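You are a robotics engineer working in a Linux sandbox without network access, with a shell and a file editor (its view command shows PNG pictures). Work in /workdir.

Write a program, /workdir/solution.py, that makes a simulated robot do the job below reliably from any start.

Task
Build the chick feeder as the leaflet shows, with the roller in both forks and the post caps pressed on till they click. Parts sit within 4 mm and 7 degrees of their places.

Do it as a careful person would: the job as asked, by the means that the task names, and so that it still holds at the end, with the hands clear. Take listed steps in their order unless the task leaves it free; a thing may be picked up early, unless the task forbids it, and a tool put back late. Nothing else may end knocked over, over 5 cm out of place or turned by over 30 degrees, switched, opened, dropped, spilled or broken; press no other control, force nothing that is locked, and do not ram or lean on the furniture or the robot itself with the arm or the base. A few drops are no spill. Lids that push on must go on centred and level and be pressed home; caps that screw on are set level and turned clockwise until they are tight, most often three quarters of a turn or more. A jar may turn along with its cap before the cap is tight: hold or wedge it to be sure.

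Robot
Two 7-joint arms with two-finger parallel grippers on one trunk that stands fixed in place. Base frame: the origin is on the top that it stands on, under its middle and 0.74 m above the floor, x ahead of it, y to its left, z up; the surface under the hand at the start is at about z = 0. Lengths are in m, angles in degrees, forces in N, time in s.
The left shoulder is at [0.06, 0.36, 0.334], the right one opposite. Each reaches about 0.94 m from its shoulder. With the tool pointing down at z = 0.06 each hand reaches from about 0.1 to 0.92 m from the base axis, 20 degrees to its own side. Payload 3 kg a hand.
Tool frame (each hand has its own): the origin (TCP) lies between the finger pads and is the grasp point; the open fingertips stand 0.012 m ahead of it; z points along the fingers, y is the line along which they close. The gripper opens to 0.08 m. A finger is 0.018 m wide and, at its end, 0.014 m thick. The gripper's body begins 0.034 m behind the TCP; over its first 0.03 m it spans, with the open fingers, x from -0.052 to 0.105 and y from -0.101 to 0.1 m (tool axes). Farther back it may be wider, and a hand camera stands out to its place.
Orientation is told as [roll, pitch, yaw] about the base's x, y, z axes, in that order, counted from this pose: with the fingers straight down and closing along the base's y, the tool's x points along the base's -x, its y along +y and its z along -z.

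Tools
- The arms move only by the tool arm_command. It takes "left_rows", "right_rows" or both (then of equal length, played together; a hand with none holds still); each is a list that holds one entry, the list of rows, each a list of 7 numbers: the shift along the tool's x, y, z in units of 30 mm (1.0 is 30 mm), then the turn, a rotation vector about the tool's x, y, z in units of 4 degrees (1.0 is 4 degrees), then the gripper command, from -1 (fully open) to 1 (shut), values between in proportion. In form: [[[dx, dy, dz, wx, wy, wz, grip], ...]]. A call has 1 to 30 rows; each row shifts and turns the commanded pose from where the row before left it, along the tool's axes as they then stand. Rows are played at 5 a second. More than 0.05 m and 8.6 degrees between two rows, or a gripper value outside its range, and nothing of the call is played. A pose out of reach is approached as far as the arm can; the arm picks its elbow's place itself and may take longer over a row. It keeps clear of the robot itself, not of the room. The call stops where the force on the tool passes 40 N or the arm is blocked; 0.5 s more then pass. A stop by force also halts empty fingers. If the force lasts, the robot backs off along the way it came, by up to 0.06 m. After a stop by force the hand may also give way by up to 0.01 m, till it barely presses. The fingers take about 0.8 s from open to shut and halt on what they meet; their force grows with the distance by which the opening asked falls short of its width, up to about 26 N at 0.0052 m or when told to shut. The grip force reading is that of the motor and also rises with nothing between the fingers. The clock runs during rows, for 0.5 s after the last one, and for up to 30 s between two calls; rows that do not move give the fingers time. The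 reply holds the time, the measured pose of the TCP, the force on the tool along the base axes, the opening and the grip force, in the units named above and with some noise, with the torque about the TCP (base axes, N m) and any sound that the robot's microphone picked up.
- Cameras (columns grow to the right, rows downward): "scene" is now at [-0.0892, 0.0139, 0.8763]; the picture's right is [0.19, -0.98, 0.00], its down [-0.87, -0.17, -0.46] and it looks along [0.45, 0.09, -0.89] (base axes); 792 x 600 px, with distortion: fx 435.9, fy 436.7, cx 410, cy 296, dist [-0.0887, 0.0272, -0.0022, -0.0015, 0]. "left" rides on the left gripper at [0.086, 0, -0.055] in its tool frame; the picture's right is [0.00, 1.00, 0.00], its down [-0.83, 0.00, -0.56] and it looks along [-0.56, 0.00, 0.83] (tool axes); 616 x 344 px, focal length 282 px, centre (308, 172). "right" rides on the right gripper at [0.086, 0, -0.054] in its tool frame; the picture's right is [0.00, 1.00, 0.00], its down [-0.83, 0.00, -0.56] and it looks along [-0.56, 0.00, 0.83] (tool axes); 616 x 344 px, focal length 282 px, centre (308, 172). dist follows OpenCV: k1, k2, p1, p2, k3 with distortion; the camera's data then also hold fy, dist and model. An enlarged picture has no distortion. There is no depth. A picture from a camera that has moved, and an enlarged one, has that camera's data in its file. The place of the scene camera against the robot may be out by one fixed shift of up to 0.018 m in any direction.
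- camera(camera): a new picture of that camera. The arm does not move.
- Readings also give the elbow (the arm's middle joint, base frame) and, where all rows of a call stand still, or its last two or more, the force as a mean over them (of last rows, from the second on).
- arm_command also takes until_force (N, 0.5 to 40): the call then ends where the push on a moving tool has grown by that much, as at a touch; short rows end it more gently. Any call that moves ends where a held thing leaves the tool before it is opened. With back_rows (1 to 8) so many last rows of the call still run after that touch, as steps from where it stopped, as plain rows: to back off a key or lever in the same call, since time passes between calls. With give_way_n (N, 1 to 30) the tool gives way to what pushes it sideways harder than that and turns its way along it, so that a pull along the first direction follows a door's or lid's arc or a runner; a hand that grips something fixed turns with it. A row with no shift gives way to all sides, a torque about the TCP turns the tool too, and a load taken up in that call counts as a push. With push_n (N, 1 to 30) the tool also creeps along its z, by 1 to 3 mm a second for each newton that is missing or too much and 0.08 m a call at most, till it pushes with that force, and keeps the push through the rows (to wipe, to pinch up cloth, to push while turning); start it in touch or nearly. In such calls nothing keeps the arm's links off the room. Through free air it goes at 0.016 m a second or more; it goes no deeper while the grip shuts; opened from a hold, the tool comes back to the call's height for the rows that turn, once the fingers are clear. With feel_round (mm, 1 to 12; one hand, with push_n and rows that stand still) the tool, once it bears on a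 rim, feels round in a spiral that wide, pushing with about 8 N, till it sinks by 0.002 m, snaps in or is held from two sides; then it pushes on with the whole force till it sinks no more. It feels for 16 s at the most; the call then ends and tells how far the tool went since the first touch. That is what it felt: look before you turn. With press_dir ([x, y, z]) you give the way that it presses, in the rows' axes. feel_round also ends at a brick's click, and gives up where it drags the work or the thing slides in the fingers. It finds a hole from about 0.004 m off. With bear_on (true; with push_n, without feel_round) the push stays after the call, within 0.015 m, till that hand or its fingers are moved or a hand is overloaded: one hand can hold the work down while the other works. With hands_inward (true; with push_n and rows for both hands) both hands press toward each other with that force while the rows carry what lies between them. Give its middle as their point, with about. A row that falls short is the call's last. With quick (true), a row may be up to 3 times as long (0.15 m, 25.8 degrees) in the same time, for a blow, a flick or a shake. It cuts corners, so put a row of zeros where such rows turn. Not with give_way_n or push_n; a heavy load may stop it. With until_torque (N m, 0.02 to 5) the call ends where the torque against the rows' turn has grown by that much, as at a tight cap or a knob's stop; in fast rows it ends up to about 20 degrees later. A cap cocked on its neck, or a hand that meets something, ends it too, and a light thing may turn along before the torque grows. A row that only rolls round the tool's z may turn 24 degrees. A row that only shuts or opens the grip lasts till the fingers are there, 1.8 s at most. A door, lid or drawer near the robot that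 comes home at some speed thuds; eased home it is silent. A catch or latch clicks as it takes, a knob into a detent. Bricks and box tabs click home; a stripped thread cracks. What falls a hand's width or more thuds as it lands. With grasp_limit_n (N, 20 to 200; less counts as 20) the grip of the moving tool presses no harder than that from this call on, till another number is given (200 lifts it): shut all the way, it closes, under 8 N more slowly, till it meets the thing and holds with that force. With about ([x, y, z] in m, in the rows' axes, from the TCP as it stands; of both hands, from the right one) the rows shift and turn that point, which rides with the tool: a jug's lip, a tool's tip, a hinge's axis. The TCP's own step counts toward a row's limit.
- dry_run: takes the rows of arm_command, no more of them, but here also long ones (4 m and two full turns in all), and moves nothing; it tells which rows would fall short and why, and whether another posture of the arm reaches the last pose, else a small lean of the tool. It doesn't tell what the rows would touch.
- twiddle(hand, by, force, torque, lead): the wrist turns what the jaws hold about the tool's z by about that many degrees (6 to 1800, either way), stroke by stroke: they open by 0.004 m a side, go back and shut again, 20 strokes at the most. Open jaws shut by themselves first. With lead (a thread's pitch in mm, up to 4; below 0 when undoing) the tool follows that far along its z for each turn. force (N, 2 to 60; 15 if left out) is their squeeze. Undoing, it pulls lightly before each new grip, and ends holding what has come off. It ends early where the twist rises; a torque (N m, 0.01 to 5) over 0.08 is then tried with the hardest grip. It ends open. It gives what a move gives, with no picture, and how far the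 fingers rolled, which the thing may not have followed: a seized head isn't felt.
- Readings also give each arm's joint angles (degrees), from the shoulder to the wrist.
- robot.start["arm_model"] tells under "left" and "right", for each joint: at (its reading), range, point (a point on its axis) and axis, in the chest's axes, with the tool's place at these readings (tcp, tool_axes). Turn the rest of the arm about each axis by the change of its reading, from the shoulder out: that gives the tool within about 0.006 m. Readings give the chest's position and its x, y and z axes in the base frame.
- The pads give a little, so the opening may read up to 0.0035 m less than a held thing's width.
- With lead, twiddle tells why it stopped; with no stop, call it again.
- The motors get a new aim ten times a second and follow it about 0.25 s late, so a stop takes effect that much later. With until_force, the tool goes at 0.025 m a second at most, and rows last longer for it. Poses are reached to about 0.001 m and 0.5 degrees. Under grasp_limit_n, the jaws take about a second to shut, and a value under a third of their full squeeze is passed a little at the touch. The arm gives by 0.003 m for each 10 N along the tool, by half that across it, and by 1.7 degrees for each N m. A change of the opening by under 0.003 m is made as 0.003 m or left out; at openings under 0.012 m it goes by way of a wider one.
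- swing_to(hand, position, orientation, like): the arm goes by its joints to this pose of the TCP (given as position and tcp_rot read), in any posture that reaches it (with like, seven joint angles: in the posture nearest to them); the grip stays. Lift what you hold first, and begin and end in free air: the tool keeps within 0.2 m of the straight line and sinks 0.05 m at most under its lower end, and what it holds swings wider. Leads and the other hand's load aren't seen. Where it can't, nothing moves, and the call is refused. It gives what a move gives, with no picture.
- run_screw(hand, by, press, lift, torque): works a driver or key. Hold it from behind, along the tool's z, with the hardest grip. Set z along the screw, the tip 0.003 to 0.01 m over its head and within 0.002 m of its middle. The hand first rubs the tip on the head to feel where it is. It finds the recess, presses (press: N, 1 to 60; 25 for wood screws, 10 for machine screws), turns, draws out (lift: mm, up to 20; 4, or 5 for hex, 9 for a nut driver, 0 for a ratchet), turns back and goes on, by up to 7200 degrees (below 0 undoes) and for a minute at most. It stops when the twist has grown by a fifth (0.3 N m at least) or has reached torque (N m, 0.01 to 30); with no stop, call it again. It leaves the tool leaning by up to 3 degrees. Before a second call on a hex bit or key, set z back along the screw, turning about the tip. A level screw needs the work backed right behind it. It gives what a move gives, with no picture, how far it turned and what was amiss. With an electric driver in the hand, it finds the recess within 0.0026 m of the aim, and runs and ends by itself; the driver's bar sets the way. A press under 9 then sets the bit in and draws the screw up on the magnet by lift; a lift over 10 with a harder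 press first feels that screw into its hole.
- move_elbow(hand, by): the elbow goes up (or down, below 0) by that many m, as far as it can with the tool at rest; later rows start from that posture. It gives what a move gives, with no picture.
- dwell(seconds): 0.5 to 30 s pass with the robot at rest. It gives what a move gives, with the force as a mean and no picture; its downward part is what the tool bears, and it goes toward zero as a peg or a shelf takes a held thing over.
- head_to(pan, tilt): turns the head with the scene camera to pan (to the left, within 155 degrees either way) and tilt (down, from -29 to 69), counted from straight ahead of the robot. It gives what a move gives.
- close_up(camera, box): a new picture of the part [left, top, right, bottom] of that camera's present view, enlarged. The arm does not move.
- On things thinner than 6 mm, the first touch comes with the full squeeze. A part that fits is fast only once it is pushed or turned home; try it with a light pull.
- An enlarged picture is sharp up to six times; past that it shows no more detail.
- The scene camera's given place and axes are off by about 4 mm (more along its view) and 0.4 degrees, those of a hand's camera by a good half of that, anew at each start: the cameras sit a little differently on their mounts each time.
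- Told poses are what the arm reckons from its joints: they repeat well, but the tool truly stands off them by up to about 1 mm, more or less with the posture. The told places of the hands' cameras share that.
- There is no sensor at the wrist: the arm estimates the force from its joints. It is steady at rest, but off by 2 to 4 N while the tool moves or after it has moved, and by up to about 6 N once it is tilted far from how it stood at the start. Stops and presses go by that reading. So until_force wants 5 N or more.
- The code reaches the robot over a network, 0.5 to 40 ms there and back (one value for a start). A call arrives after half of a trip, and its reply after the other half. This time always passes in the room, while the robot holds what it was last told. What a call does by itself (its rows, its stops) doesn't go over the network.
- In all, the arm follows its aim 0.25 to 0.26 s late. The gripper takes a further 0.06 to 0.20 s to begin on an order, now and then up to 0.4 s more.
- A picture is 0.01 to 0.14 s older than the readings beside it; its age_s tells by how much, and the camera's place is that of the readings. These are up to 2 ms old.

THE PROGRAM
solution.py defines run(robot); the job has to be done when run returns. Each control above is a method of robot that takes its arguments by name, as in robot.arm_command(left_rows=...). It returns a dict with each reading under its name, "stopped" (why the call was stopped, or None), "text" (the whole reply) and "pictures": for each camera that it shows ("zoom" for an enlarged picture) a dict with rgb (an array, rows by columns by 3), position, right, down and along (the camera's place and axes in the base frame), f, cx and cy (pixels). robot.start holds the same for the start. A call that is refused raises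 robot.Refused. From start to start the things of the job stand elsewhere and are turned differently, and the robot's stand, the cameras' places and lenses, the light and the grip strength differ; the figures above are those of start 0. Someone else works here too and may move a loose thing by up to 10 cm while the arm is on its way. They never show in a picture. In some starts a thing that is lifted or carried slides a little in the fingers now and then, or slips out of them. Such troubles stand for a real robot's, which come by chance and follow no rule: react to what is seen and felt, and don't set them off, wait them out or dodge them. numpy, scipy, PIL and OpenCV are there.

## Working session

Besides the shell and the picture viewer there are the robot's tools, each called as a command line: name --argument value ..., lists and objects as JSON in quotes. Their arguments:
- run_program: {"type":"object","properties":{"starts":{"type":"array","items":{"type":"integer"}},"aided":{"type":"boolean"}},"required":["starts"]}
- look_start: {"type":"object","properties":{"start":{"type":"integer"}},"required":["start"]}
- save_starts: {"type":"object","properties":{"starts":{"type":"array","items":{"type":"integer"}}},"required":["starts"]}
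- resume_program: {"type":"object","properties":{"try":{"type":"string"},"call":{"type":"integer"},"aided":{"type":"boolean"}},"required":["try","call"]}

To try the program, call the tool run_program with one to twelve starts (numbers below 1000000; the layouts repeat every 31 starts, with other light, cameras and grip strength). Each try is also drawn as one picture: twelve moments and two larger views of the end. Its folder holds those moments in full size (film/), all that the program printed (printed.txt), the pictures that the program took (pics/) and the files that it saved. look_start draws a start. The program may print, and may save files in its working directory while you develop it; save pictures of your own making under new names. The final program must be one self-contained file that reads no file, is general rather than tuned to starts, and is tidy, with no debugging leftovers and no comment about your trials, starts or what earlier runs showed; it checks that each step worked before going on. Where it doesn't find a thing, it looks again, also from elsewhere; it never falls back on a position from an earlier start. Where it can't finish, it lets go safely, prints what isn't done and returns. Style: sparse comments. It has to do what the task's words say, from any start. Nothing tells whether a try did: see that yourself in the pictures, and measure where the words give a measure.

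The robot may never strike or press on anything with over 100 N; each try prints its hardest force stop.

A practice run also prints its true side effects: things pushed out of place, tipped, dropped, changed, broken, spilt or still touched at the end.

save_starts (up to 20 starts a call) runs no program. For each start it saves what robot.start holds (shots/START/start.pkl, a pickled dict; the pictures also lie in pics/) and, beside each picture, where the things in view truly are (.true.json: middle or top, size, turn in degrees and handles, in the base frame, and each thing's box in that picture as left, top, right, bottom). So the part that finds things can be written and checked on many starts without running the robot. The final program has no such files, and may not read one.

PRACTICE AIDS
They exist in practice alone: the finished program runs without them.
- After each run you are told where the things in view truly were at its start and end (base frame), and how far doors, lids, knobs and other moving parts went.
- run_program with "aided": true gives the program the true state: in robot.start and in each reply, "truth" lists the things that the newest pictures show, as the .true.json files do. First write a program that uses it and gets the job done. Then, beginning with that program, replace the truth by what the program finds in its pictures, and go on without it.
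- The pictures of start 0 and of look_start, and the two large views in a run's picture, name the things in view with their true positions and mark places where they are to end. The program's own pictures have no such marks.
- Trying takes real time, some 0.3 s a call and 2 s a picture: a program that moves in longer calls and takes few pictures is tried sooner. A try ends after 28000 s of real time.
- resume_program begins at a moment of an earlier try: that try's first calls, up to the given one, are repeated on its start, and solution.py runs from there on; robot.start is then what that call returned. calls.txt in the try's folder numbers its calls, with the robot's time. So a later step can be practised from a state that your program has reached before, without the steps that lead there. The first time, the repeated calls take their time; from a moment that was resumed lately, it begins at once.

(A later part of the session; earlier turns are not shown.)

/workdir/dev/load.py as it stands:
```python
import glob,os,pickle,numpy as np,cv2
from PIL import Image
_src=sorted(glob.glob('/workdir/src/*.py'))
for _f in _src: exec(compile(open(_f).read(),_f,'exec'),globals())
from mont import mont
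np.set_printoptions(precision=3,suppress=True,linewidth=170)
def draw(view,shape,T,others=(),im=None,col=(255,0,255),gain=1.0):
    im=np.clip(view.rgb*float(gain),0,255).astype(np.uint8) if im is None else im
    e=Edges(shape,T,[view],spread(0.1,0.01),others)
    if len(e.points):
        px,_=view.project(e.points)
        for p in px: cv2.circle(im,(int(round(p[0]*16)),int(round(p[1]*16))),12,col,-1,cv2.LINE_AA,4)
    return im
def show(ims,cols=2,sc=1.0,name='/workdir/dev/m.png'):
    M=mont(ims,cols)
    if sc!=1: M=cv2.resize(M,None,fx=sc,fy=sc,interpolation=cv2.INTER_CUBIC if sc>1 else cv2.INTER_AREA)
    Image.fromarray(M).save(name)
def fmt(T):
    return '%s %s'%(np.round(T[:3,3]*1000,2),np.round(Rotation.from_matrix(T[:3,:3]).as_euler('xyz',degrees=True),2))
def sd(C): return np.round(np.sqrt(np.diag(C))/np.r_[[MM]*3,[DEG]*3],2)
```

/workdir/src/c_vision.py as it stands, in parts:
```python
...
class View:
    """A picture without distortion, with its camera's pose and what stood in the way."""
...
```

run_program --starts '[40,41,42,43,44,45,46,47,48,49,50,51]' --aided true

```text
start 40: the program ran to its end; ended at 7 s after 12 calls; force stops 0; side effects: none; picture: runs/014_start40/film.png
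truly, at the start (base frame, m): feed trough middle [0.172, 0.001, 0.02], turned 102.0 degrees; wire hoop middle [0.415, -0.199, 0.052], turned -90.0 degrees; wire hoop middle [0.415, -0.243, 0.052], turned -90.0 degrees; wire hoop middle [0.415, -0.287, 0.052], turned -90.0 degrees; wire hoop middle [0.415, -0.331, 0.052], turned -90.0 degrees; wire hoop middle [0.415, -0.375, 0.052], turned -90.0 degrees; trough divider middle [0.28, -0.2, 0.033], turned -90.0 degrees; forked post middle [0.375, 0.43, 0.076], turned -90.0 degrees; trough divider middle [0.28, -0.25, 0.033], turned -90.0 degrees; forked post middle [0.375, 0.355, 0.076], turned -90.0 degrees; guard roller middle [0.34, 0.285, 0.017], turned 0.0 degrees; post cap middle [0.064, -0.072, 0.009], turned 33.0 degrees; post cap middle [0.245, -0.428, 0.009], turned -100.0 degrees; leaflet middle [0.653, -0.063, 0.133], turned -97.0 degrees; feeder base middle [0.385, 0.04, 0.019], turned -90.0 degrees
truly, at the end (base frame, m): feed trough middle [0.172, 0.001, 0.02], turned 102.0 degrees; wire hoop middle [0.415, -0.199, 0.052], turned -90.0 degrees; wire hoop middle [0.415, -0.243, 0.052], turned -90.0 degrees; wire hoop middle [0.415, -0.287, 0.052], turned -90.0 degrees; wire hoop middle [0.415, -0.331, 0.052], turned -90.0 degrees; wire hoop middle [0.415, -0.375, 0.052], turned -90.0 degrees; trough divider middle [0.28, -0.2, 0.033], turned -90.0 degrees; forked post middle [0.375, 0.43, 0.076], turned -90.0 degrees; trough divider middle [0.28, -0.25, 0.033], turned -90.0 degrees; forked post middle [0.375, 0.355, 0.076], turned -90.0 degrees; guard roller middle [0.34, 0.285, 0.017], turned 0.0 degrees; post cap middle [0.064, -0.072, 0.009], turned 33.0 degrees; post cap middle [0.245, -0.428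, 0.009], turned -100.0 degrees
up         t=1.4 [656.8 140.3 449.9] [0.0, 0.0, 0.0] F [ 2.6  0.3 -3.7] w 0.08 0.0 
swing      t=3.2 [449.7 360.2 600. ] [-0.1, 0.1, 0.0] F [ 1.9  0.6 -1.5] w 0.08 0.0 
up         t=4.6 [ 494.8 -411.8  449.9] [0.0, -0.1, 0.0] F [-1.8  0.  -0.6] w 0.08 0.0 
swing      t=5.9 [ 450.  -359.5  599.8] [-0.1, -0.2, 0.1] F [-0.3 -0.1  0. ] w 0.08 0.0 
pic 0 all
[[782. 472.]
 [ 37. 472.]
 [657. 181.]
 [162. 181.]] 368.4
199.62123538512301 472.1567138939199
pic 1 tile
pic 2 tile
pic 3 tile
pic 4 tile
pic 5 tile
pic 6 tile

start 41: the program ran to its end; ended at 7 s after 12 calls; force stops 0; side effects: none; picture: runs/014_start41/film.png
truly, at the start (base frame, m): feed trough middle [0.22, 0.02, 0.02], turned 98.0 degrees; wire hoop middle [0.415, -0.15, 0.052], turned -90.0 degrees; wire hoop middle [0.415, -0.194, 0.052], turned -90.0 degrees; wire hoop middle [0.415, -0.238, 0.052], turned -90.0 degrees; wire hoop middle [0.415, -0.282, 0.052], turned -90.0 degrees; wire hoop middle [0.415, -0.326, 0.052], turned -90.0 degrees; trough divider middle [0.28, -0.15, 0.033], turned -90.0 degrees; forked post middle [0.375, 0.48, 0.076], turned -90.0 degrees; trough divider middle [0.28, -0.2, 0.033], turned -90.0 degrees; forked post middle [0.375, 0.405, 0.076], turned -90.0 degrees; guard roller middle [0.34, 0.335, 0.017], turned 0.0 degrees; post cap middle [0.432, -0.395, 0.009], turned -67.0 degrees; post cap middle [0.143, -0.221, 0.009], turned 146.0 degrees; leaflet middle [0.652, 0.006, 0.133], turned -81.0 degrees; feeder base middle [0.385, 0.09, 0.019], turned -90.0 degrees
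truly, at the end (base frame, m): feed trough middle [0.22, 0.02, 0.02], turned 98.0 degrees; wire hoop middle [0.415, -0.15, 0.052], turned -90.0 degrees; wire hoop middle [0.415, -0.194, 0.052], turned -90.0 degrees; wire hoop middle [0.415, -0.238, 0.052], turned -90.0 degrees; wire hoop middle [0.415, -0.282, 0.052], turned -90.0 degrees; wire hoop middle [0.415, -0.326, 0.052], turned -90.0 degrees; trough divider middle [0.28, -0.15, 0.033], turned -90.0 degrees; forked post middle [0.375, 0.48, 0.076], turned -90.0 degrees; trough divider middle [0.28, -0.2, 0.033], turned -90.0 degrees; forked post middle [0.375, 0.405, 0.076], turned -90.0 degrees; guard roller middle [0.34, 0.335, 0.017], turned 0.0 degrees; post cap middle [0.432, -0.395, 0.009], turned -67.0 degrees; post cap middle [0.143, -0.221, 0.009], turned 146.0 degrees
up         t=1.6 [535.8 188.7 449.8] [0.0, 0.0, 0.0] F [0.2 1.4 0.8] w 0.08 0.0 
swing      t=3.0 [450.  360.  600.5] [0.0, -0.1, 0.0] F [-2.  -0.8  0.2] w 0.08 0.0 
up         t=4.3 [ 572.6 -266.7  450.8] [0.0, -0.1, -0.1] F [-0.7 -0.9 -0.8] w 0.08 0.0 
swing      t=5.7 [ 450.2 -360.4  600.1] [0.0, -0.1, -0.1] F [-0.6 -0.7 -1.7] w 0.08 0.1 
pic 0 all
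[[783. 473.]
 [ 37. 471.]
 [658. 180.]
 [162. 180.]] 369.4
198.78528490883537 471.9735771439293
pic 1 tile
pic 2 tile
pic 3 tile
pic 4 tile
pic 5 tile
pic 6 tile

start 42: the program ran to its end; ended at 8 s after 12 calls; force stops 0; side effects: none; picture: runs/014_start42/film.png
truly, at the start (base frame, m): feed trough middle [0.175, 0.051, 0.02], turned -118.0 degrees; wire hoop middle [0.415, -0.249, 0.052], turned -90.0 degrees; wire hoop middle [0.415, -0.293, 0.052], turned -90.0 degrees; wire hoop middle [0.415, -0.337, 0.052], turned -90.0 degrees; wire hoop middle [0.415, -0.381, 0.052], turned -90.0 degrees; wire hoop middle [0.415, -0.425, 0.052], turned -90.0 degrees; trough divider middle [0.28, -0.25, 0.033], turned -90.0 degrees; forked post middle [0.375, 0.38, 0.076], turned -90.0 degrees; trough divider middle [0.28, -0.3, 0.033], turned -90.0 degrees; forked post middle [0.375, 0.305, 0.076], turned -90.0 degrees; guard roller middle [0.34, 0.235, 0.017], turned 0.0 degrees; post cap middle [0.161, -0.245, 0.009], turned -11.0 degrees; post cap middle [0.525, -0.137, 0.009], turned -32.0 degrees; leaflet middle [0.686, 0.025, 0.133], turned -87.0 degrees; feeder base middle [0.385, -0.01, 0.019], turned -90.0 degrees
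truly, at the end (base frame, m): feed trough middle [0.175, 0.051, 0.02], turned -118.0 degrees; wire hoop middle [0.415, -0.249, 0.052], turned -90.0 degrees; wire hoop middle [0.415, -0.293, 0.052], turned -90.0 degrees; wire hoop middle [0.415, -0.337, 0.052], turned -90.0 degrees; wire hoop middle [0.415, -0.381, 0.052], turned -90.0 degrees; wire hoop middle [0.415, -0.425, 0.052], turned -90.0 degrees; trough divider middle [0.28, -0.25, 0.033], turned -90.0 degrees; forked post middle [0.375, 0.38, 0.076], turned -90.0 degrees; trough divider middle [0.28, -0.3, 0.033], turned -90.0 degrees; forked post middle [0.375, 0.305, 0.076], turned -90.0 degrees; guard roller middle [0.34, 0.235, 0.017], turned 0.0 degrees; post cap middle [0.161, -0.245, 0.009], turned -11.0 degrees; post cap middle [0.525, -0.137, 0.009], turned -32.0 degrees
up         t=1.6 [656.6 175.5 450. ] [0.0, 0.0, 0.1] F [ 0.5 -0.6 -0.9] w 0.0801 0.0 
swing      t=4.1 [450.6 359.7 600. ] [0.1, -0.1, 0.2] F [-0.3 -1.6  1. ] w 0.0801 0.0 
up         t=5.2 [ 457.5 -322.7  450.2] [0.0, -0.2, 0.0] F [ 1.3 -0.6  0.1] w 0.0801 0.1 
swing      t=6.7 [ 449.9 -360.1  599.4] [0.0, -0.1, 0.0] F [0.  0.2 1.1] w 0.0801 0.1 
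pic 0 all
[[768. 465.]
 [ 51. 466.]
 [648. 185.]
 [171. 185.]] 355.1
202.92513476865645 465.6203177516918
pic 1 tile
pic 2 tile
pic 3 tile
pic 4 tile
pic 5 tile
pic 6 tile

start 43: the program ran to its end; ended at 8 s after 12 calls; force stops 0; side effects: none; picture: runs/014_start43/film.png
truly, at the start (base frame, m): feed trough middle [0.116, 0.03, 0.02], turned 80.0 degrees; wire hoop middle [0.415, -0.15, 0.052], turned -90.0 degrees; wire hoop middle [0.415, -0.194, 0.052], turned -90.0 degrees; wire hoop middle [0.415, -0.238, 0.052], turned -90.0 degrees; wire hoop middle [0.415, -0.282, 0.052], turned -90.0 degrees; wire hoop middle [0.415, -0.326, 0.052], turned -90.0 degrees; trough divider middle [0.28, -0.15, 0.033], turned -90.0 degrees; forked post middle [0.375, 0.48, 0.076], turned -90.0 degrees; trough divider middle [0.28, -0.2, 0.033], turned -90.0 degrees; forked post middle [0.375, 0.405, 0.076], turned -90.0 degrees; guard roller middle [0.34, 0.335, 0.017], turned 0.0 degrees; post cap middle [0.317, -0.278, 0.009], turned 115.0 degrees; post cap middle [0.22, -0.019, 0.009], turned 33.0 degrees; leaflet middle [0.621, -0.003, 0.133], turned -85.0 degrees; feeder base middle [0.385, 0.09, 0.019], turned -90.0 degrees
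truly, at the end (base frame, m): feed trough middle [0.116, 0.03, 0.02], turned 80.0 degrees; wire hoop middle [0.415, -0.15, 0.052], turned -90.0 degrees; wire hoop middle [0.415, -0.194, 0.052], turned -90.0 degrees; wire hoop middle [0.415, -0.238, 0.052], turned -90.0 degrees; wire hoop middle [0.415, -0.282, 0.052], turned -90.0 degrees; wire hoop middle [0.415, -0.326, 0.052], turned -90.0 degrees; trough divider middle [0.28, -0.15, 0.033], turned -90.0 degrees; forked post middle [0.375, 0.48, 0.076], turned -90.0 degrees; trough divider middle [0.28, -0.2, 0.033], turned -90.0 degrees; forked post middle [0.375, 0.405, 0.076], turned -90.0 degrees; guard roller middle [0.34, 0.335, 0.017], turned 0.0 degrees; post cap middle [0.317, -0.278, 0.009], turned 115.0 degrees; post cap middle [0.22, -0.019, 0.009], turned 33.0 degrees
up         t=1.4 [595.2 345.9 449.8] [0.0, -0.1, 0.0] F [-0.6  0.2 -2.1] w 0.08 0.0 
swing      t=2.9 [449.8 360.  600.9] [0.0, -0.2, 0.0] F [ 0.3 -0.3 -0.4] w 0.08 0.1 
up         t=4.4 [ 642.3 -188.6  450.5] [0.0, 0.0, 0.0] F [-0.7  0.2 -1.5] w 0.08 0.1 
swing      t=6.1 [ 450.1 -360.4  600.2] [0.2, -0.2, 0.1] F [-0.3 -0.3 -1.2] w 0.08 0.2 
pic 0 all
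[[794. 478.]
 [ 25. 476.]
 [666. 176.]
 [154. 176.]] 380.9
195.30699319674892 476.93071960041095
pic 1 tile
pic 2 tile
pic 3 tile
pic 4 tile
pic 5 tile
pic 6 tile

start 44: the program ran to its end; ended at 7 s after 12 calls; force stops 0; side effects: none; picture: runs/014_start44/film.png
truly, at the start (base frame, m): feed trough middle [0.24, -0.21, 0.02], turned -90.0 degrees; wire hoop middle [0.415, -0.449, 0.052], turned -90.0 degrees; wire hoop middle [0.415, -0.493, 0.052], turned -90.0 degrees; wire hoop middle [0.415, -0.537, 0.052], turned -90.0 degrees; wire hoop middle [0.415, -0.581, 0.052], turned -90.0 degrees; wire hoop middle [0.415, -0.625, 0.052], turned -90.0 degrees; trough divider middle [0.28, -0.45, 0.033], turned -90.0 degrees; forked post middle [0.375, 0.18, 0.076], turned -90.0 degrees; trough divider middle [0.28, -0.5, 0.033], turned -90.0 degrees; forked post middle [0.375, 0.105, 0.076], turned -90.0 degrees; guard roller middle [0.127, -0.142, 0.013], turned 87.0 degrees; leaflet middle [0.608, -0.16, 0.133], turned -77.0 degrees; feeder base middle [0.385, -0.21, 0.019], turned -90.0 degrees
truly, at the end (base frame, m): feed trough middle [0.24, -0.21, 0.02], turned -90.0 degrees; wire hoop middle [0.415, -0.449, 0.052], turned -90.0 degrees; wire hoop middle [0.415, -0.493, 0.052], turned -90.0 degrees; wire hoop middle [0.415, -0.537, 0.052], turned -90.0 degrees; wire hoop middle [0.415, -0.581, 0.052], turned -90.0 degrees; wire hoop middle [0.415, -0.625, 0.052], turned -90.0 degrees; trough divider middle [0.28, -0.45, 0.033], turned -90.0 degrees; forked post middle [0.375, 0.18, 0.076], turned -90.0 degrees; trough divider middle [0.28, -0.5, 0.033], turned -90.0 degrees; forked post middle [0.375, 0.105,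 0.076], turned -90.0 degrees; guard roller middle [0.127, -0.142, 0.013], turned 87.0 degrees
up         t=1.2 [515.8  -1.4 450.3] [0.0, 0.0, 0.0] F [2.6 2.5 2.1] w 0.0801 0.0 
swing      t=2.9 [449.8 360.1 599.8] [0.2, -0.1, -0.1] F [3.3 2.  0.7] w 0.0801 0.1 
up         t=4.0 [ 427.3 -470.1  449.8] [0.0, -0.1, 0.0] F [ 1.2  3.9 -0.7] w 0.0801 0.1 
swing      t=5.5 [ 450.2 -360.3  600.4] [-0.1, -0.1, 0.0] F [1.6 0.1 0.7] w 0.0801 0.0 
pic 0 all
[[816. 488.]
 [  3. 487.]
 [680. 170.]
 [139. 169.]] 402.4
189.99081859706087 487.5612905794137
pic 1 tile
pic 2 tile
pic 3 tile
pic 4 tile
pic 5 tile
pic 6 tile

start 45: the program ran to its end; ended at 7 s after 12 calls; force stops 0; side effects: none; picture: runs/014_start45/film.png
truly, at the start (base frame, m): feed trough middle [0.131, -0.134, 0.02], turned 74.0 degrees; wire hoop middle [0.415, -0.049, 0.052], turned -90.0 degrees; wire hoop middle [0.415, -0.093, 0.052], turned -90.0 degrees; wire hoop middle [0.415, -0.137, 0.052], turned -90.0 degrees; wire hoop middle [0.415, -0.181, 0.052], turned -90.0 degrees; wire hoop middle [0.415, -0.225, 0.052], turned -90.0 degrees; trough divider middle [0.28, -0.05, 0.033], turned -90.0 degrees; forked post middle [0.375, 0.58, 0.076], turned -90.0 degrees; trough divider middle [0.28, -0.1, 0.033], turned -90.0 degrees; forked post middle [0.375, 0.505, 0.076], turned -90.0 degrees; guard roller middle [0.253, 0.259, 0.013], turned -99.0 degrees; post cap middle [0.187, 0.047, 0.009], turned -146.0 degrees; post cap middle [0.253, -0.258, 0.009], turned -18.0 degrees; leaflet middle [0.625, 0.213, 0.133], turned -77.0 degrees; feeder base middle [0.385, 0.19, 0.019], turned -90.0 degrees
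truly, at the end (base frame, m): feed trough middle [0.131, -0.134, 0.02], turned 74.0 degrees; wire hoop middle [0.415, -0.049, 0.052], turned -90.0 degrees; wire hoop middle [0.415, -0.093, 0.052], turned -90.0 degrees; wire hoop middle [0.415, -0.137, 0.052], turned -90.0 degrees; wire hoop middle [0.415, -0.181, 0.052], turned -90.0 degrees; wire hoop middle [0.415, -0.225, 0.052], turned -90.0 degrees; trough divider middle [0.28, -0.05, 0.033], turned -90.0 degrees; forked post middle [0.375, 0.58, 0.076], turned -90.0 degrees; trough divider middle [0.28, -0.1, 0.033], turned -90.0 degrees; forked post middle [0.375, 0.505, 0.076], turned -90.0 degrees; guard roller middle [0.253, 0.259, 0.013], turned -99.0 degrees; post cap middle [0.187, 0.047, 0.009], turned -146.0 degrees; post cap middle [0.253, -0.258, 0.009], turned -18.0 degrees
up         t=1.6 [580.6 336.2 450.1] [0.0, -0.1, 0.1] F [ 0.4 -0.9 -1.9] w 0.08 0.1 
swing      t=3.0 [449.8 359.4 599.7] [0.0, -0.1, 0.1] F [ 0.  -0.8 -0.4] w 0.08 0.0 
up         t=4.4 [ 552.3 -186.7  450.5] [0.0, -0.2, 0.1] F [2.2 1.3 0.1] w 0.08 0.1 
swing      t=5.7 [ 450.1 -360.   600. ] [0.1, -0.4, 0.0] F [1.6 1.2 0.4] w 0.08 0.1 
pic 0 all
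[[791. 476.]
 [ 28. 477.]
 [663. 178.]
 [155. 178.]] 377.7
197.29110687353761 476.72021182070193
pic 1 tile
pic 2 tile
pic 3 tile
pic 4 tile
pic 5 tile
pic 6 tile

start 46: the program ran to its end; ended at 9 s after 12 calls; force stops 0; side effects: none; picture: runs/014_start46/film.png
truly, at the start (base frame, m): feed trough middle [0.146, -0.172, 0.02], turned 29.0 degrees; wire hoop middle [0.415, -0.35, 0.052], turned -90.0 degrees; wire hoop middle [0.415, -0.394, 0.052], turned -90.0 degrees; wire hoop middle [0.415, -0.438, 0.052], turned -90.0 degrees; wire hoop middle [0.415, -0.482, 0.052], turned -90.0 degrees; wire hoop middle [0.415, -0.526, 0.052], turned -90.0 degrees; trough divider middle [0.28, -0.35, 0.033], turned -90.0 degrees; forked post middle [0.375, 0.28, 0.076], turned -90.0 degrees; trough divider middle [0.28, -0.4, 0.033], turned -90.0 degrees; forked post middle [0.375, 0.205, 0.076], turned -90.0 degrees; guard roller middle [0.172, 0.158, 0.013], turned -102.0 degrees; post cap middle [0.479, -0.591, 0.009], turned -51.0 degrees; post cap middle [0.604, -0.416, 0.009], turned 118.0 degrees; leaflet middle [0.67, -0.135, 0.133], turned -86.0 degrees; feeder base middle [0.385, -0.11, 0.019], turned -90.0 degrees
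truly, at the end (base frame, m): feed trough middle [0.146, -0.172, 0.02], turned 29.0 degrees; wire hoop middle [0.415, -0.35, 0.052], turned -90.0 degrees; wire hoop middle [0.415, -0.394, 0.052], turned -90.0 degrees; wire hoop middle [0.415, -0.438, 0.052], turned -90.0 degrees; wire hoop middle [0.415, -0.482, 0.052], turned -90.0 degrees; wire hoop middle [0.415, -0.526, 0.052], turned -90.0 degrees; trough divider middle [0.28, -0.35, 0.033], turned -90.0 degrees; forked post middle [0.375, 0.28, 0.076], turned -90.0 degrees; trough divider middle [0.28, -0.4, 0.033], turned -90.0 degrees; forked post middle [0.375, 0.205, 0.076], turned -90.0 degrees; guard roller middle [0.172, 0.158, 0.013], turned -102.0 degrees; post cap middle [0.479, -0.591, 0.009], turned -51.0 degrees; post cap middle [0.604, -0.416, 0.009], turned 118.0 degrees
up         t=1.4 [556.9 -57.3 449.8] [0.0, -0.1, 0.0] F [ 0.2  1.3 -0.8] w 0.0801 0.1 
swing      t=4.1 [449.6 359.6 600.1] [0.0, -0.1, -0.1] F [-0.8 -0.9  0.4] w 0.0801 0.0 
up         t=5.4 [ 693.9 -360.2  450. ] [0.0, 0.0, 0.0] F [-1.   1.   0.6] w 0.0801 0.0 
swing      t=7.2 [ 450.1 -359.8  600.5] [0.0, -0.1, 0.0] F [-1.7  1.   1.7] w 0.0801 0.1 
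pic 0 all
[[761. 462.]
 [ 57. 463.]
 [643. 187.]
 [175. 188.]] 348.1
205.0708329416742 462.6139159688358
pic 1 tile
pic 2 tile
pic 3 tile
pic 4 tile
pic 5 tile
pic 6 tile

start 47: the program ran to its end; ended at 8 s after 12 calls; force stops 0; side effects: none; picture: runs/014_start47/film.png
truly, at the start (base frame, m): feed trough middle [0.168, -0.089, 0.02], turned 76.0 degrees; wire hoop middle [0.365, -0.299, 0.052], turned -90.0 degrees; wire hoop middle [0.365, -0.343, 0.052], turned -90.0 degrees; wire hoop middle [0.365, -0.387, 0.052], turned -90.0 degrees; wire hoop middle [0.365, -0.431, 0.052], turned -90.0 degrees; wire hoop middle [0.365, -0.475, 0.052], turned -90.0 degrees; trough divider middle [0.23, -0.3, 0.033], turned -90.0 degrees; forked post middle [0.325, 0.33, 0.076], turned -90.0 degrees; trough divider middle [0.23, -0.35, 0.033], turned -90.0 degrees; forked post middle [0.325, 0.255, 0.076], turned -90.0 degrees; guard roller middle [0.086, 0.143, 0.013], turned -27.0 degrees; post cap middle [0.184, -0.254, 0.009], turned 155.0 degrees; post cap middle [0.252, -0.495, 0.009], turned -96.0 degrees; leaflet middle [0.604, -0.128, 0.133], turned -99.0 degrees; feeder base middle [0.335, -0.06, 0.019], turned -90.0 degrees
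truly, at the end (base frame, m): feed trough middle [0.168, -0.089, 0.02], turned 76.0 degrees; wire hoop middle [0.365, -0.299, 0.052], turned -90.0 degrees; wire hoop middle [0.365, -0.343, 0.052], turned -90.0 degrees; wire hoop middle [0.365, -0.387, 0.052], turned -90.0 degrees; wire hoop middle [0.365, -0.431, 0.052], turned -90.0 degrees; wire hoop middle [0.365, -0.475, 0.052], turned -90.0 degrees; trough divider middle [0.23, -0.3, 0.033], turned -90.0 degrees; forked post middle [0.325, 0.33, 0.076], turned -90.0 degrees; trough divider middle [0.23, -0.35, 0.033], turned -90.0 degrees; forked post middle [0.325, 0.255, 0.076], turned -90.0 degrees; guard roller middle [0.086, 0.143, 0.013], turned -27.0 degrees; post cap middle [0.184, -0.254, 0.009], turned 155.0 degrees; post cap middle [0.252, -0.495, 0.009], turned -96.0 degrees
up         t=1.2 [605.9 -31.6 450.6] [0.0, -0.1, 0.1] F [-2.1  1.1 -2.6] w 0.0799 0.0 
swing      t=4.0 [450.  359.3 600.3] [-0.1, -0.1, -0.1] F [ 0.5 -0.4  0.4] w 0.0799 0.0 
up         t=5.1 [ 321.7 -439.6  450. ] [0.0, -0.1, 0.1] F [ 0.9 -0.5  1.3] w 0.0799 0.0 
swing      t=7.0 [ 450.2 -359.8  600.6] [-0.1, 0.0, -0.2] F [-0.3 -0.3  1. ] w 0.0799 0.1 
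pic 0 all
[[835. 498.]
 [-16. 498.]
 [692. 165.]
 [127. 165.]] 420.7
186.5979853791732 497.88704813007695
pic 1 tile
pic 2 tile
pic 3 tile
pic 4 tile
pic 5 tile
pic 6 tile

start 48: the program ran to its end; ended at 7 s after 12 calls; force stops 0; side effects: none; picture: runs/014_start48/film.png
truly, at the start (base frame, m): feed trough middle [0.138, 0.053, 0.02], turned -107.0 degrees; wire hoop middle [0.415, -0.25, 0.052], turned -90.0 degrees; wire hoop middle [0.415, -0.294, 0.052], turned -90.0 degrees; wire hoop middle [0.415, -0.338, 0.052], turned -90.0 degrees; wire hoop middle [0.415, -0.382, 0.052], turned -90.0 degrees; wire hoop middle [0.415, -0.426, 0.052], turned -90.0 degrees; trough divider middle [0.28, -0.25, 0.033], turned -90.0 degrees; forked post middle [0.375, 0.38, 0.076], turned -90.0 degrees; trough divider middle [0.28, -0.3, 0.033], turned -90.0 degrees; forked post middle [0.375, 0.305, 0.076], turned -90.0 degrees; guard roller middle [0.504, 0.025, 0.013], turned -98.0 degrees; post cap middle [0.303, -0.406, 0.009], turned 64.0 degrees; post cap middle [0.119, -0.195, 0.009], turned -3.0 degrees; leaflet middle [0.666, -0.073, 0.133], turned -88.0 degrees; feeder base middle [0.385, -0.01, 0.019], turned -90.0 degrees
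truly, at the end (base frame, m): feed trough middle [0.138, 0.053, 0.02], turned -107.0 degrees; wire hoop middle [0.415, -0.25, 0.052], turned -90.0 degrees; wire hoop middle [0.415, -0.294, 0.052], turned -90.0 degrees; wire hoop middle [0.415, -0.338, 0.052], turned -90.0 degrees; wire hoop middle [0.415, -0.382, 0.052], turned -90.0 degrees; wire hoop middle [0.415, -0.426, 0.052], turned -90.0 degrees; trough divider middle [0.28, -0.25, 0.033], turned -90.0 degrees; forked post middle [0.375, 0.38, 0.076], turned -90.0 degrees; trough divider middle [0.28, -0.3, 0.033], turned -90.0 degrees; forked post middle [0.375, 0.305, 0.076], turned -90.0 degrees; guard roller middle [0.504, 0.025, 0.013], turned -98.0 degrees; post cap middle [0.303, -0.406, 0.009], turned 64.0 degrees; post cap middle [0.119, -0.195, 0.009], turned -3.0 degrees
up         t=1.2 [556.3  66.1 450. ] [0.0, -0.1, 0.1] F [ 0.3 -0.3  0.2] w 0.08 0.1 
swing      t=2.8 [449.7 360.2 600.2] [-0.2, -0.1, 0.0] F [ 1.  -0.6  1.4] w 0.08 0.1 
up         t=4.0 [ 429.2 -361.7  450. ] [-0.1, 0.0, 0.0] F [ 0.4 -0.4  0.1] w 0.08 0.0 
swing      t=5.5 [ 449.7 -360.   600. ] [-0.1, 0.0, 0.0] F [1.2 0.1 0.4] w 0.08 0.0 
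pic 0 all
[[807. 483.]
 [ 12. 483.]
 [674. 172.]
 [145. 172.]] 393.4
192.38144682342715 483.2760221476831
pic 1 tile
pic 2 tile
pic 3 tile
pic 4 tile
pic 5 tile
pic 6 tile

start 49: the program ran to its end; ended at 8 s after 12 calls; force stops 0; side effects: none; picture: runs/014_start49/film.png
truly, at the start (base frame, m): feed trough middle [0.134, 0.129, 0.02], turned 90.0 degrees; wire hoop middle [0.415, -0.05, 0.052], turned -90.0 degrees; wire hoop middle [0.415, -0.094, 0.052], turned -90.0 degrees; wire hoop middle [0.415, -0.138, 0.052], turned -90.0 degrees; wire hoop middle [0.415, -0.182, 0.052], turned -90.0 degrees; wire hoop middle [0.415, -0.226, 0.052], turned -90.0 degrees; trough divider middle [0.28, -0.05, 0.033], turned -90.0 degrees; forked post middle [0.375, 0.58, 0.076], turned -90.0 degrees; trough divider middle [0.28, -0.1, 0.033], turned -90.0 degrees; forked post middle [0.375, 0.505, 0.076], turned -90.0 degrees; guard roller middle [0.265, 0.17, 0.013], turned -95.0 degrees; post cap middle [0.196, -0.105, 0.009], turned -38.0 degrees; post cap middle [0.056, -0.179, 0.009], turned -87.0 degrees; leaflet middle [0.653, 0.135, 0.133], turned -94.0 degrees; feeder base middle [0.385, 0.19, 0.019], turned -90.0 degrees
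truly, at the end (base frame, m): feed trough middle [0.134, 0.129, 0.02], turned 90.0 degrees; wire hoop middle [0.415, -0.05, 0.052], turned -90.0 degrees; wire hoop middle [0.415, -0.094, 0.052], turned -90.0 degrees; wire hoop middle [0.415, -0.138, 0.052], turned -90.0 degrees; wire hoop middle [0.415, -0.182, 0.052], turned -90.0 degrees; wire hoop middle [0.415, -0.226, 0.052], turned -90.0 degrees; trough divider middle [0.28, -0.05, 0.033], turned -90.0 degrees; forked post middle [0.375, 0.58, 0.076], turned -90.0 degrees; trough divider middle [0.28, -0.1, 0.033], turned -90.0 degrees; forked post middle [0.375, 0.505, 0.076], turned -90.0 degrees; guard roller middle [0.265, 0.17, 0.013], turned -95.0 degrees; post cap middle [0.196, -0.105, 0.009], turned -38.0 degrees; post cap middle [0.056, -0.179, 0.009], turned -87.0 degrees
up         t=1.2 [501.9 351.8 449.7] [0.0, -0.2, 0.0] F [-0.5  0.3  1.6] w 0.08 0.2 
swing      t=2.4 [449.9 359.7 599.4] [0.0, -0.3, 0.0] F [ 0.8  0.4 -0.5] w 0.08 0.0 
up         t=3.8 [596.5 -99.5 450.1] [0.0, 0.0, 0.0] F [-0.6  0.2  1.2] w 0.08 0.1 
swing      t=6.1 [ 451.1 -359.7  598.8] [-0.2, -0.1, 0.2] F [0.1 1.9 1. ] w 0.08 0.1 
pic 0 all
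[[776. 469.]
 [ 43. 470.]
 [653. 182.]
 [166. 183.]] 362.5
201.12262488918498 469.28819426197873
pic 1 tile
pic 2 tile
pic 3 tile
pic 4 tile
pic 5 tile
pic 6 tile

start 50: the program ran to its end; ended at 8 s after 12 calls; force stops 0; side effects: none; picture: runs/014_start50/film.png
truly, at the start (base frame, m): feed trough middle [0.176, 0.002, 0.02], turned 100.0 degrees; wire hoop middle [0.415, -0.25, 0.052], turned -90.0 degrees; wire hoop middle [0.415, -0.294, 0.052], turned -90.0 degrees; wire hoop middle [0.415, -0.338, 0.052], turned -90.0 degrees; wire hoop middle [0.415, -0.382, 0.052], turned -90.0 degrees; wire hoop middle [0.415, -0.426, 0.052], turned -90.0 degrees; trough divider middle [0.28, -0.25, 0.033], turned -90.0 degrees; forked post middle [0.375, 0.38, 0.076], turned -90.0 degrees; trough divider middle [0.28, -0.3, 0.033], turned -90.0 degrees; forked post middle [0.375, 0.305, 0.076], turned -90.0 degrees; guard roller middle [0.528, 0.249, 0.013], turned 89.0 degrees; post cap middle [0.32, -0.354, 0.009], turned -5.0 degrees; post cap middle [0.316, -0.455, 0.009], turned -135.0 degrees; leaflet middle [0.643, -0.14, 0.133], turned -91.0 degrees; feeder base middle [0.385, -0.01, 0.019], turned -90.0 degrees
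truly, at the end (base frame, m): feed trough middle [0.176, 0.002, 0.02], turned 100.0 degrees; wire hoop middle [0.415, -0.25, 0.052], turned -90.0 degrees; wire hoop middle [0.415, -0.294, 0.052], turned -90.0 degrees; wire hoop middle [0.415, -0.338, 0.052], turned -90.0 degrees; wire hoop middle [0.415, -0.382, 0.052], turned -90.0 degrees; wire hoop middle [0.415, -0.426, 0.052], turned -90.0 degrees; trough divider middle [0.28, -0.25, 0.033], turned -90.0 degrees; forked post middle [0.375, 0.38, 0.076], turned -90.0 degrees; trough divider middle [0.28, -0.3, 0.033], turned -90.0 degrees; forked post middle [0.375, 0.305, 0.076], turned -90.0 degrees; guard roller middle [0.528, 0.249, 0.013], turned 89.0 degrees; post cap middle [0.32, -0.354, 0.009], turned -5.0 degrees; post cap middle [0.316, -0.455, 0.009], turned -135.0 degrees
up         t=1.4 [622.7  -6.4 449.5] [0.0, 0.0, 0.0] F [ 0.4 -1.4 -2.8] w 0.0801 0.0 
swing      t=4.2 [450.  359.9 600.1] [-0.1, -0.1, -0.1] F [ 1.2 -0.1 -1.2] w 0.0801 0.1 
up         t=5.3 [ 439.  -367.2  449.7] [-0.1, -0.1, 0.1] F [ 0.5  0.7 -0.7] w 0.0801 0.1 
swing      t=6.8 [ 450.6 -359.5  600.2] [-0.2, -0.1, 0.1] F [ 1.3 -0.2 -2.9] w 0.0801 0.0 
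pic 0 all
[[862. 508.]
 [-43. 510.]
 [710. 154.]
 [108. 155.]] 448.3
177.56262749150972 508.988721937827
pic 1 tile
pic 2 tile
pic 3 tile
pic 4 tile
pic 5 tile
pic 6 tile

start 51: the program ran to its end; ended at 7 s after 12 calls; force stops 0; side effects: none; picture: runs/014_start51/film.png
truly, at the start (base frame, m): feed trough middle [0.134, 0.087, 0.02], turned 104.0 degrees; wire hoop middle [0.415, -0.15, 0.052], turned -90.0 degrees; wire hoop middle [0.415, -0.194, 0.052], turned -90.0 degrees; wire hoop middle [0.415, -0.238, 0.052], turned -90.0 degrees; wire hoop middle [0.415, -0.282, 0.052], turned -90.0 degrees; wire hoop middle [0.415, -0.326, 0.052], turned -90.0 degrees; trough divider middle [0.28, -0.15, 0.033], turned -90.0 degrees; forked post middle [0.375, 0.48, 0.076], turned -90.0 degrees; trough divider middle [0.28, -0.2, 0.033], turned -90.0 degrees; forked post middle [0.375, 0.405, 0.076], turned -90.0 degrees; guard roller middle [0.34, 0.335, 0.017], turned 0.0 degrees; post cap middle [0.236, -0.021, 0.009], turned 57.0 degrees; post cap middle [0.31, -0.278, 0.009], turned 20.0 degrees; leaflet middle [0.615, 0.076, 0.133], turned -99.0 degrees; feeder base middle [0.385, 0.09, 0.019], turned -90.0 degrees
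truly, at the end (base frame, m): feed trough middle [0.134, 0.087, 0.02], turned 104.0 degrees; wire hoop middle [0.415, -0.15, 0.052], turned -90.0 degrees; wire hoop middle [0.415, -0.194, 0.052], turned -90.0 degrees; wire hoop middle [0.415, -0.238, 0.052], turned -90.0 degrees; wire hoop middle [0.415, -0.282, 0.052], turned -90.0 degrees; wire hoop middle [0.415, -0.326, 0.052], turned -90.0 degrees; trough divider middle [0.28, -0.15, 0.033], turned -90.0 degrees; forked post middle [0.375, 0.48, 0.076], turned -90.0 degrees; trough divider middle [0.28, -0.2, 0.033], turned -90.0 degrees; forked post middle [0.375, 0.405, 0.076], turned -90.0 degrees; guard roller middle [0.34, 0.335, 0.017], turned 0.0 degrees; post cap middle [0.236, -0.021, 0.009], turned 57.0 degrees; post cap middle [0.31, -0.278, 0.009], turned 20.0 degrees
up         t=1.2 [634.  230.8 450.1] [0.0, -0.1, 0.0] F [ 1.   0.5 -0.8] w 0.0799 0.1 
swing      t=2.9 [449.8 360.2 600.6] [0.2, -0.1, -0.2] F [ 0.2  0.5 -0.8] w 0.0799 0.1 
up         t=4.2 [ 577.2 -236.   450.1] [0.0, 0.0, 0.0] F [ 0.8 -1.4  1.6] w 0.0799 0.1 
swing      t=5.4 [ 450.  -360.   600.5] [0.1, -0.2, 0.0] F [0.3 0.6 1.3] w 0.0799 0.0 
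pic 0 all
[[769. 465.]
 [ 50. 466.]
 [648. 184.]
 [170. 184.]] 355.9
202.31953434403016 465.5241167167208
pic 1 tile
pic 2 tile
pic 3 tile
pic 4 tile
pic 5 tile
pic 6 tile
```

```bash
cd /workdir; ls runs; cat runs/*start40/printed.txt
```

```text
002_start1
004_start36
005_start0
006_start0
007_start0
008_start0
009_start0
010_start0
011_start0
012_start0
013_start0
014_start40
014_start41
014_start42
014_start43
014_start44
014_start45
014_start46
014_start47
014_start48
014_start49
014_start50
014_start51
up         t=1.4 [656.8 140.3 449.9] [0.0, 0.0, 0.0] F [ 2.6  0.3 -3.7] w 0.08 0.0 
swing      t=3.2 [449.7 360.2 600. ] [-0.1, 0.1, 0.0] F [ 1.9  0.6 -1.5] w 0.08 0.0 
up         t=4.6 [ 494.8 -411.8  449.9] [0.0, -0.1, 0.0] F [-1.8  0.  -0.6] w 0.08 0.0 
swing      t=5.9 [ 450.  -359.5  599.8] [-0.1, -0.2, 0.1] F [-0.3 -0.1  0. ] w 0.08 0.0 
pic 0 all
[[782. 472.]
 [ 37. 472.]
 [657. 181.]
 [162. 181.]] 368.4
199.62123538512301 472.1567138939199
pic 1 tile
pic 2 tile
pic 3 tile
pic 4 tile
pic 5 tile
pic 6 tile
```

```bash
cd /workdir
cat > dev/t8.py <<'E'
from truth import *
def mosaic(whole,tiles,zoom=2.5):
    v=View.__new__(View); v.__dict__.update(whole.__dict__)
    v.f,v.centre,v.size=whole.f*zoom,whole.centre*zoom,(whole.size*zoom).astype(int); v._smooth=None
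    back=cv2.resize(whole.rgb,tuple(v.size),interpolation=cv2.INTER_CUBIC).astype(np.float32); out=back.copy()
    def K(w): return np.array([[w.f,0,w.centre[0]-.5],[0,w.f,w.centre[1]-.5],[0,0,1]])
    for t in tiles:
        H=K(v)@v.told[:3,:3].T@t.told[:3,:3]@np.linalg.inv(K(t))
        im=cv2.warpPerspective(t.rgb,H,tuple(v.size)).astype(np.float32)
        m=cv2.warpPerspective(np.ones(t.rgb.shape[:2],np.float32),H,tuple(v.size))>0.999
        g=np.median((back[m]+1)/(im[m]+1),0); print(g.round(2),end='')
        out[m]=im[m]*g
    print()
    v.rgb=np.clip(out,0,255).astype(np.uint8); return v
def survey(s):
    L=pickle.load(open(glob.glob(f'/workdir/runs/*_start{s}/log.pkl')[-1],'rb'))
    return mosaic(View(L[0],'scene'),[View(p,'scene') for p in L[1:7]]),L
if __name__=='__main__':
    ims=[]
    for s in (44,47):
        v,L=survey(s); ims.append(v.rgb[300:1250]); print(len(L[0]['truth']),type(L[0]['truth']))
    show(ims,1,0.9)
E
cd dev && python3 t8.py
```

```text
[0.85 0.86 0.85][0.77 0.86 0.85][0.86 0.89 0.88][0.86 0.86 0.85][0.76 0.86 0.85][0.86 0.89 0.88]
11 <class 'list'>
[0.88 0.89 0.87][0.83 0.87 0.84][0.89 0.9  0.88][0.89 0.9  0.89][0.82 0.88 0.84][0.89 0.91 0.89]
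13 <class 'list'>
```

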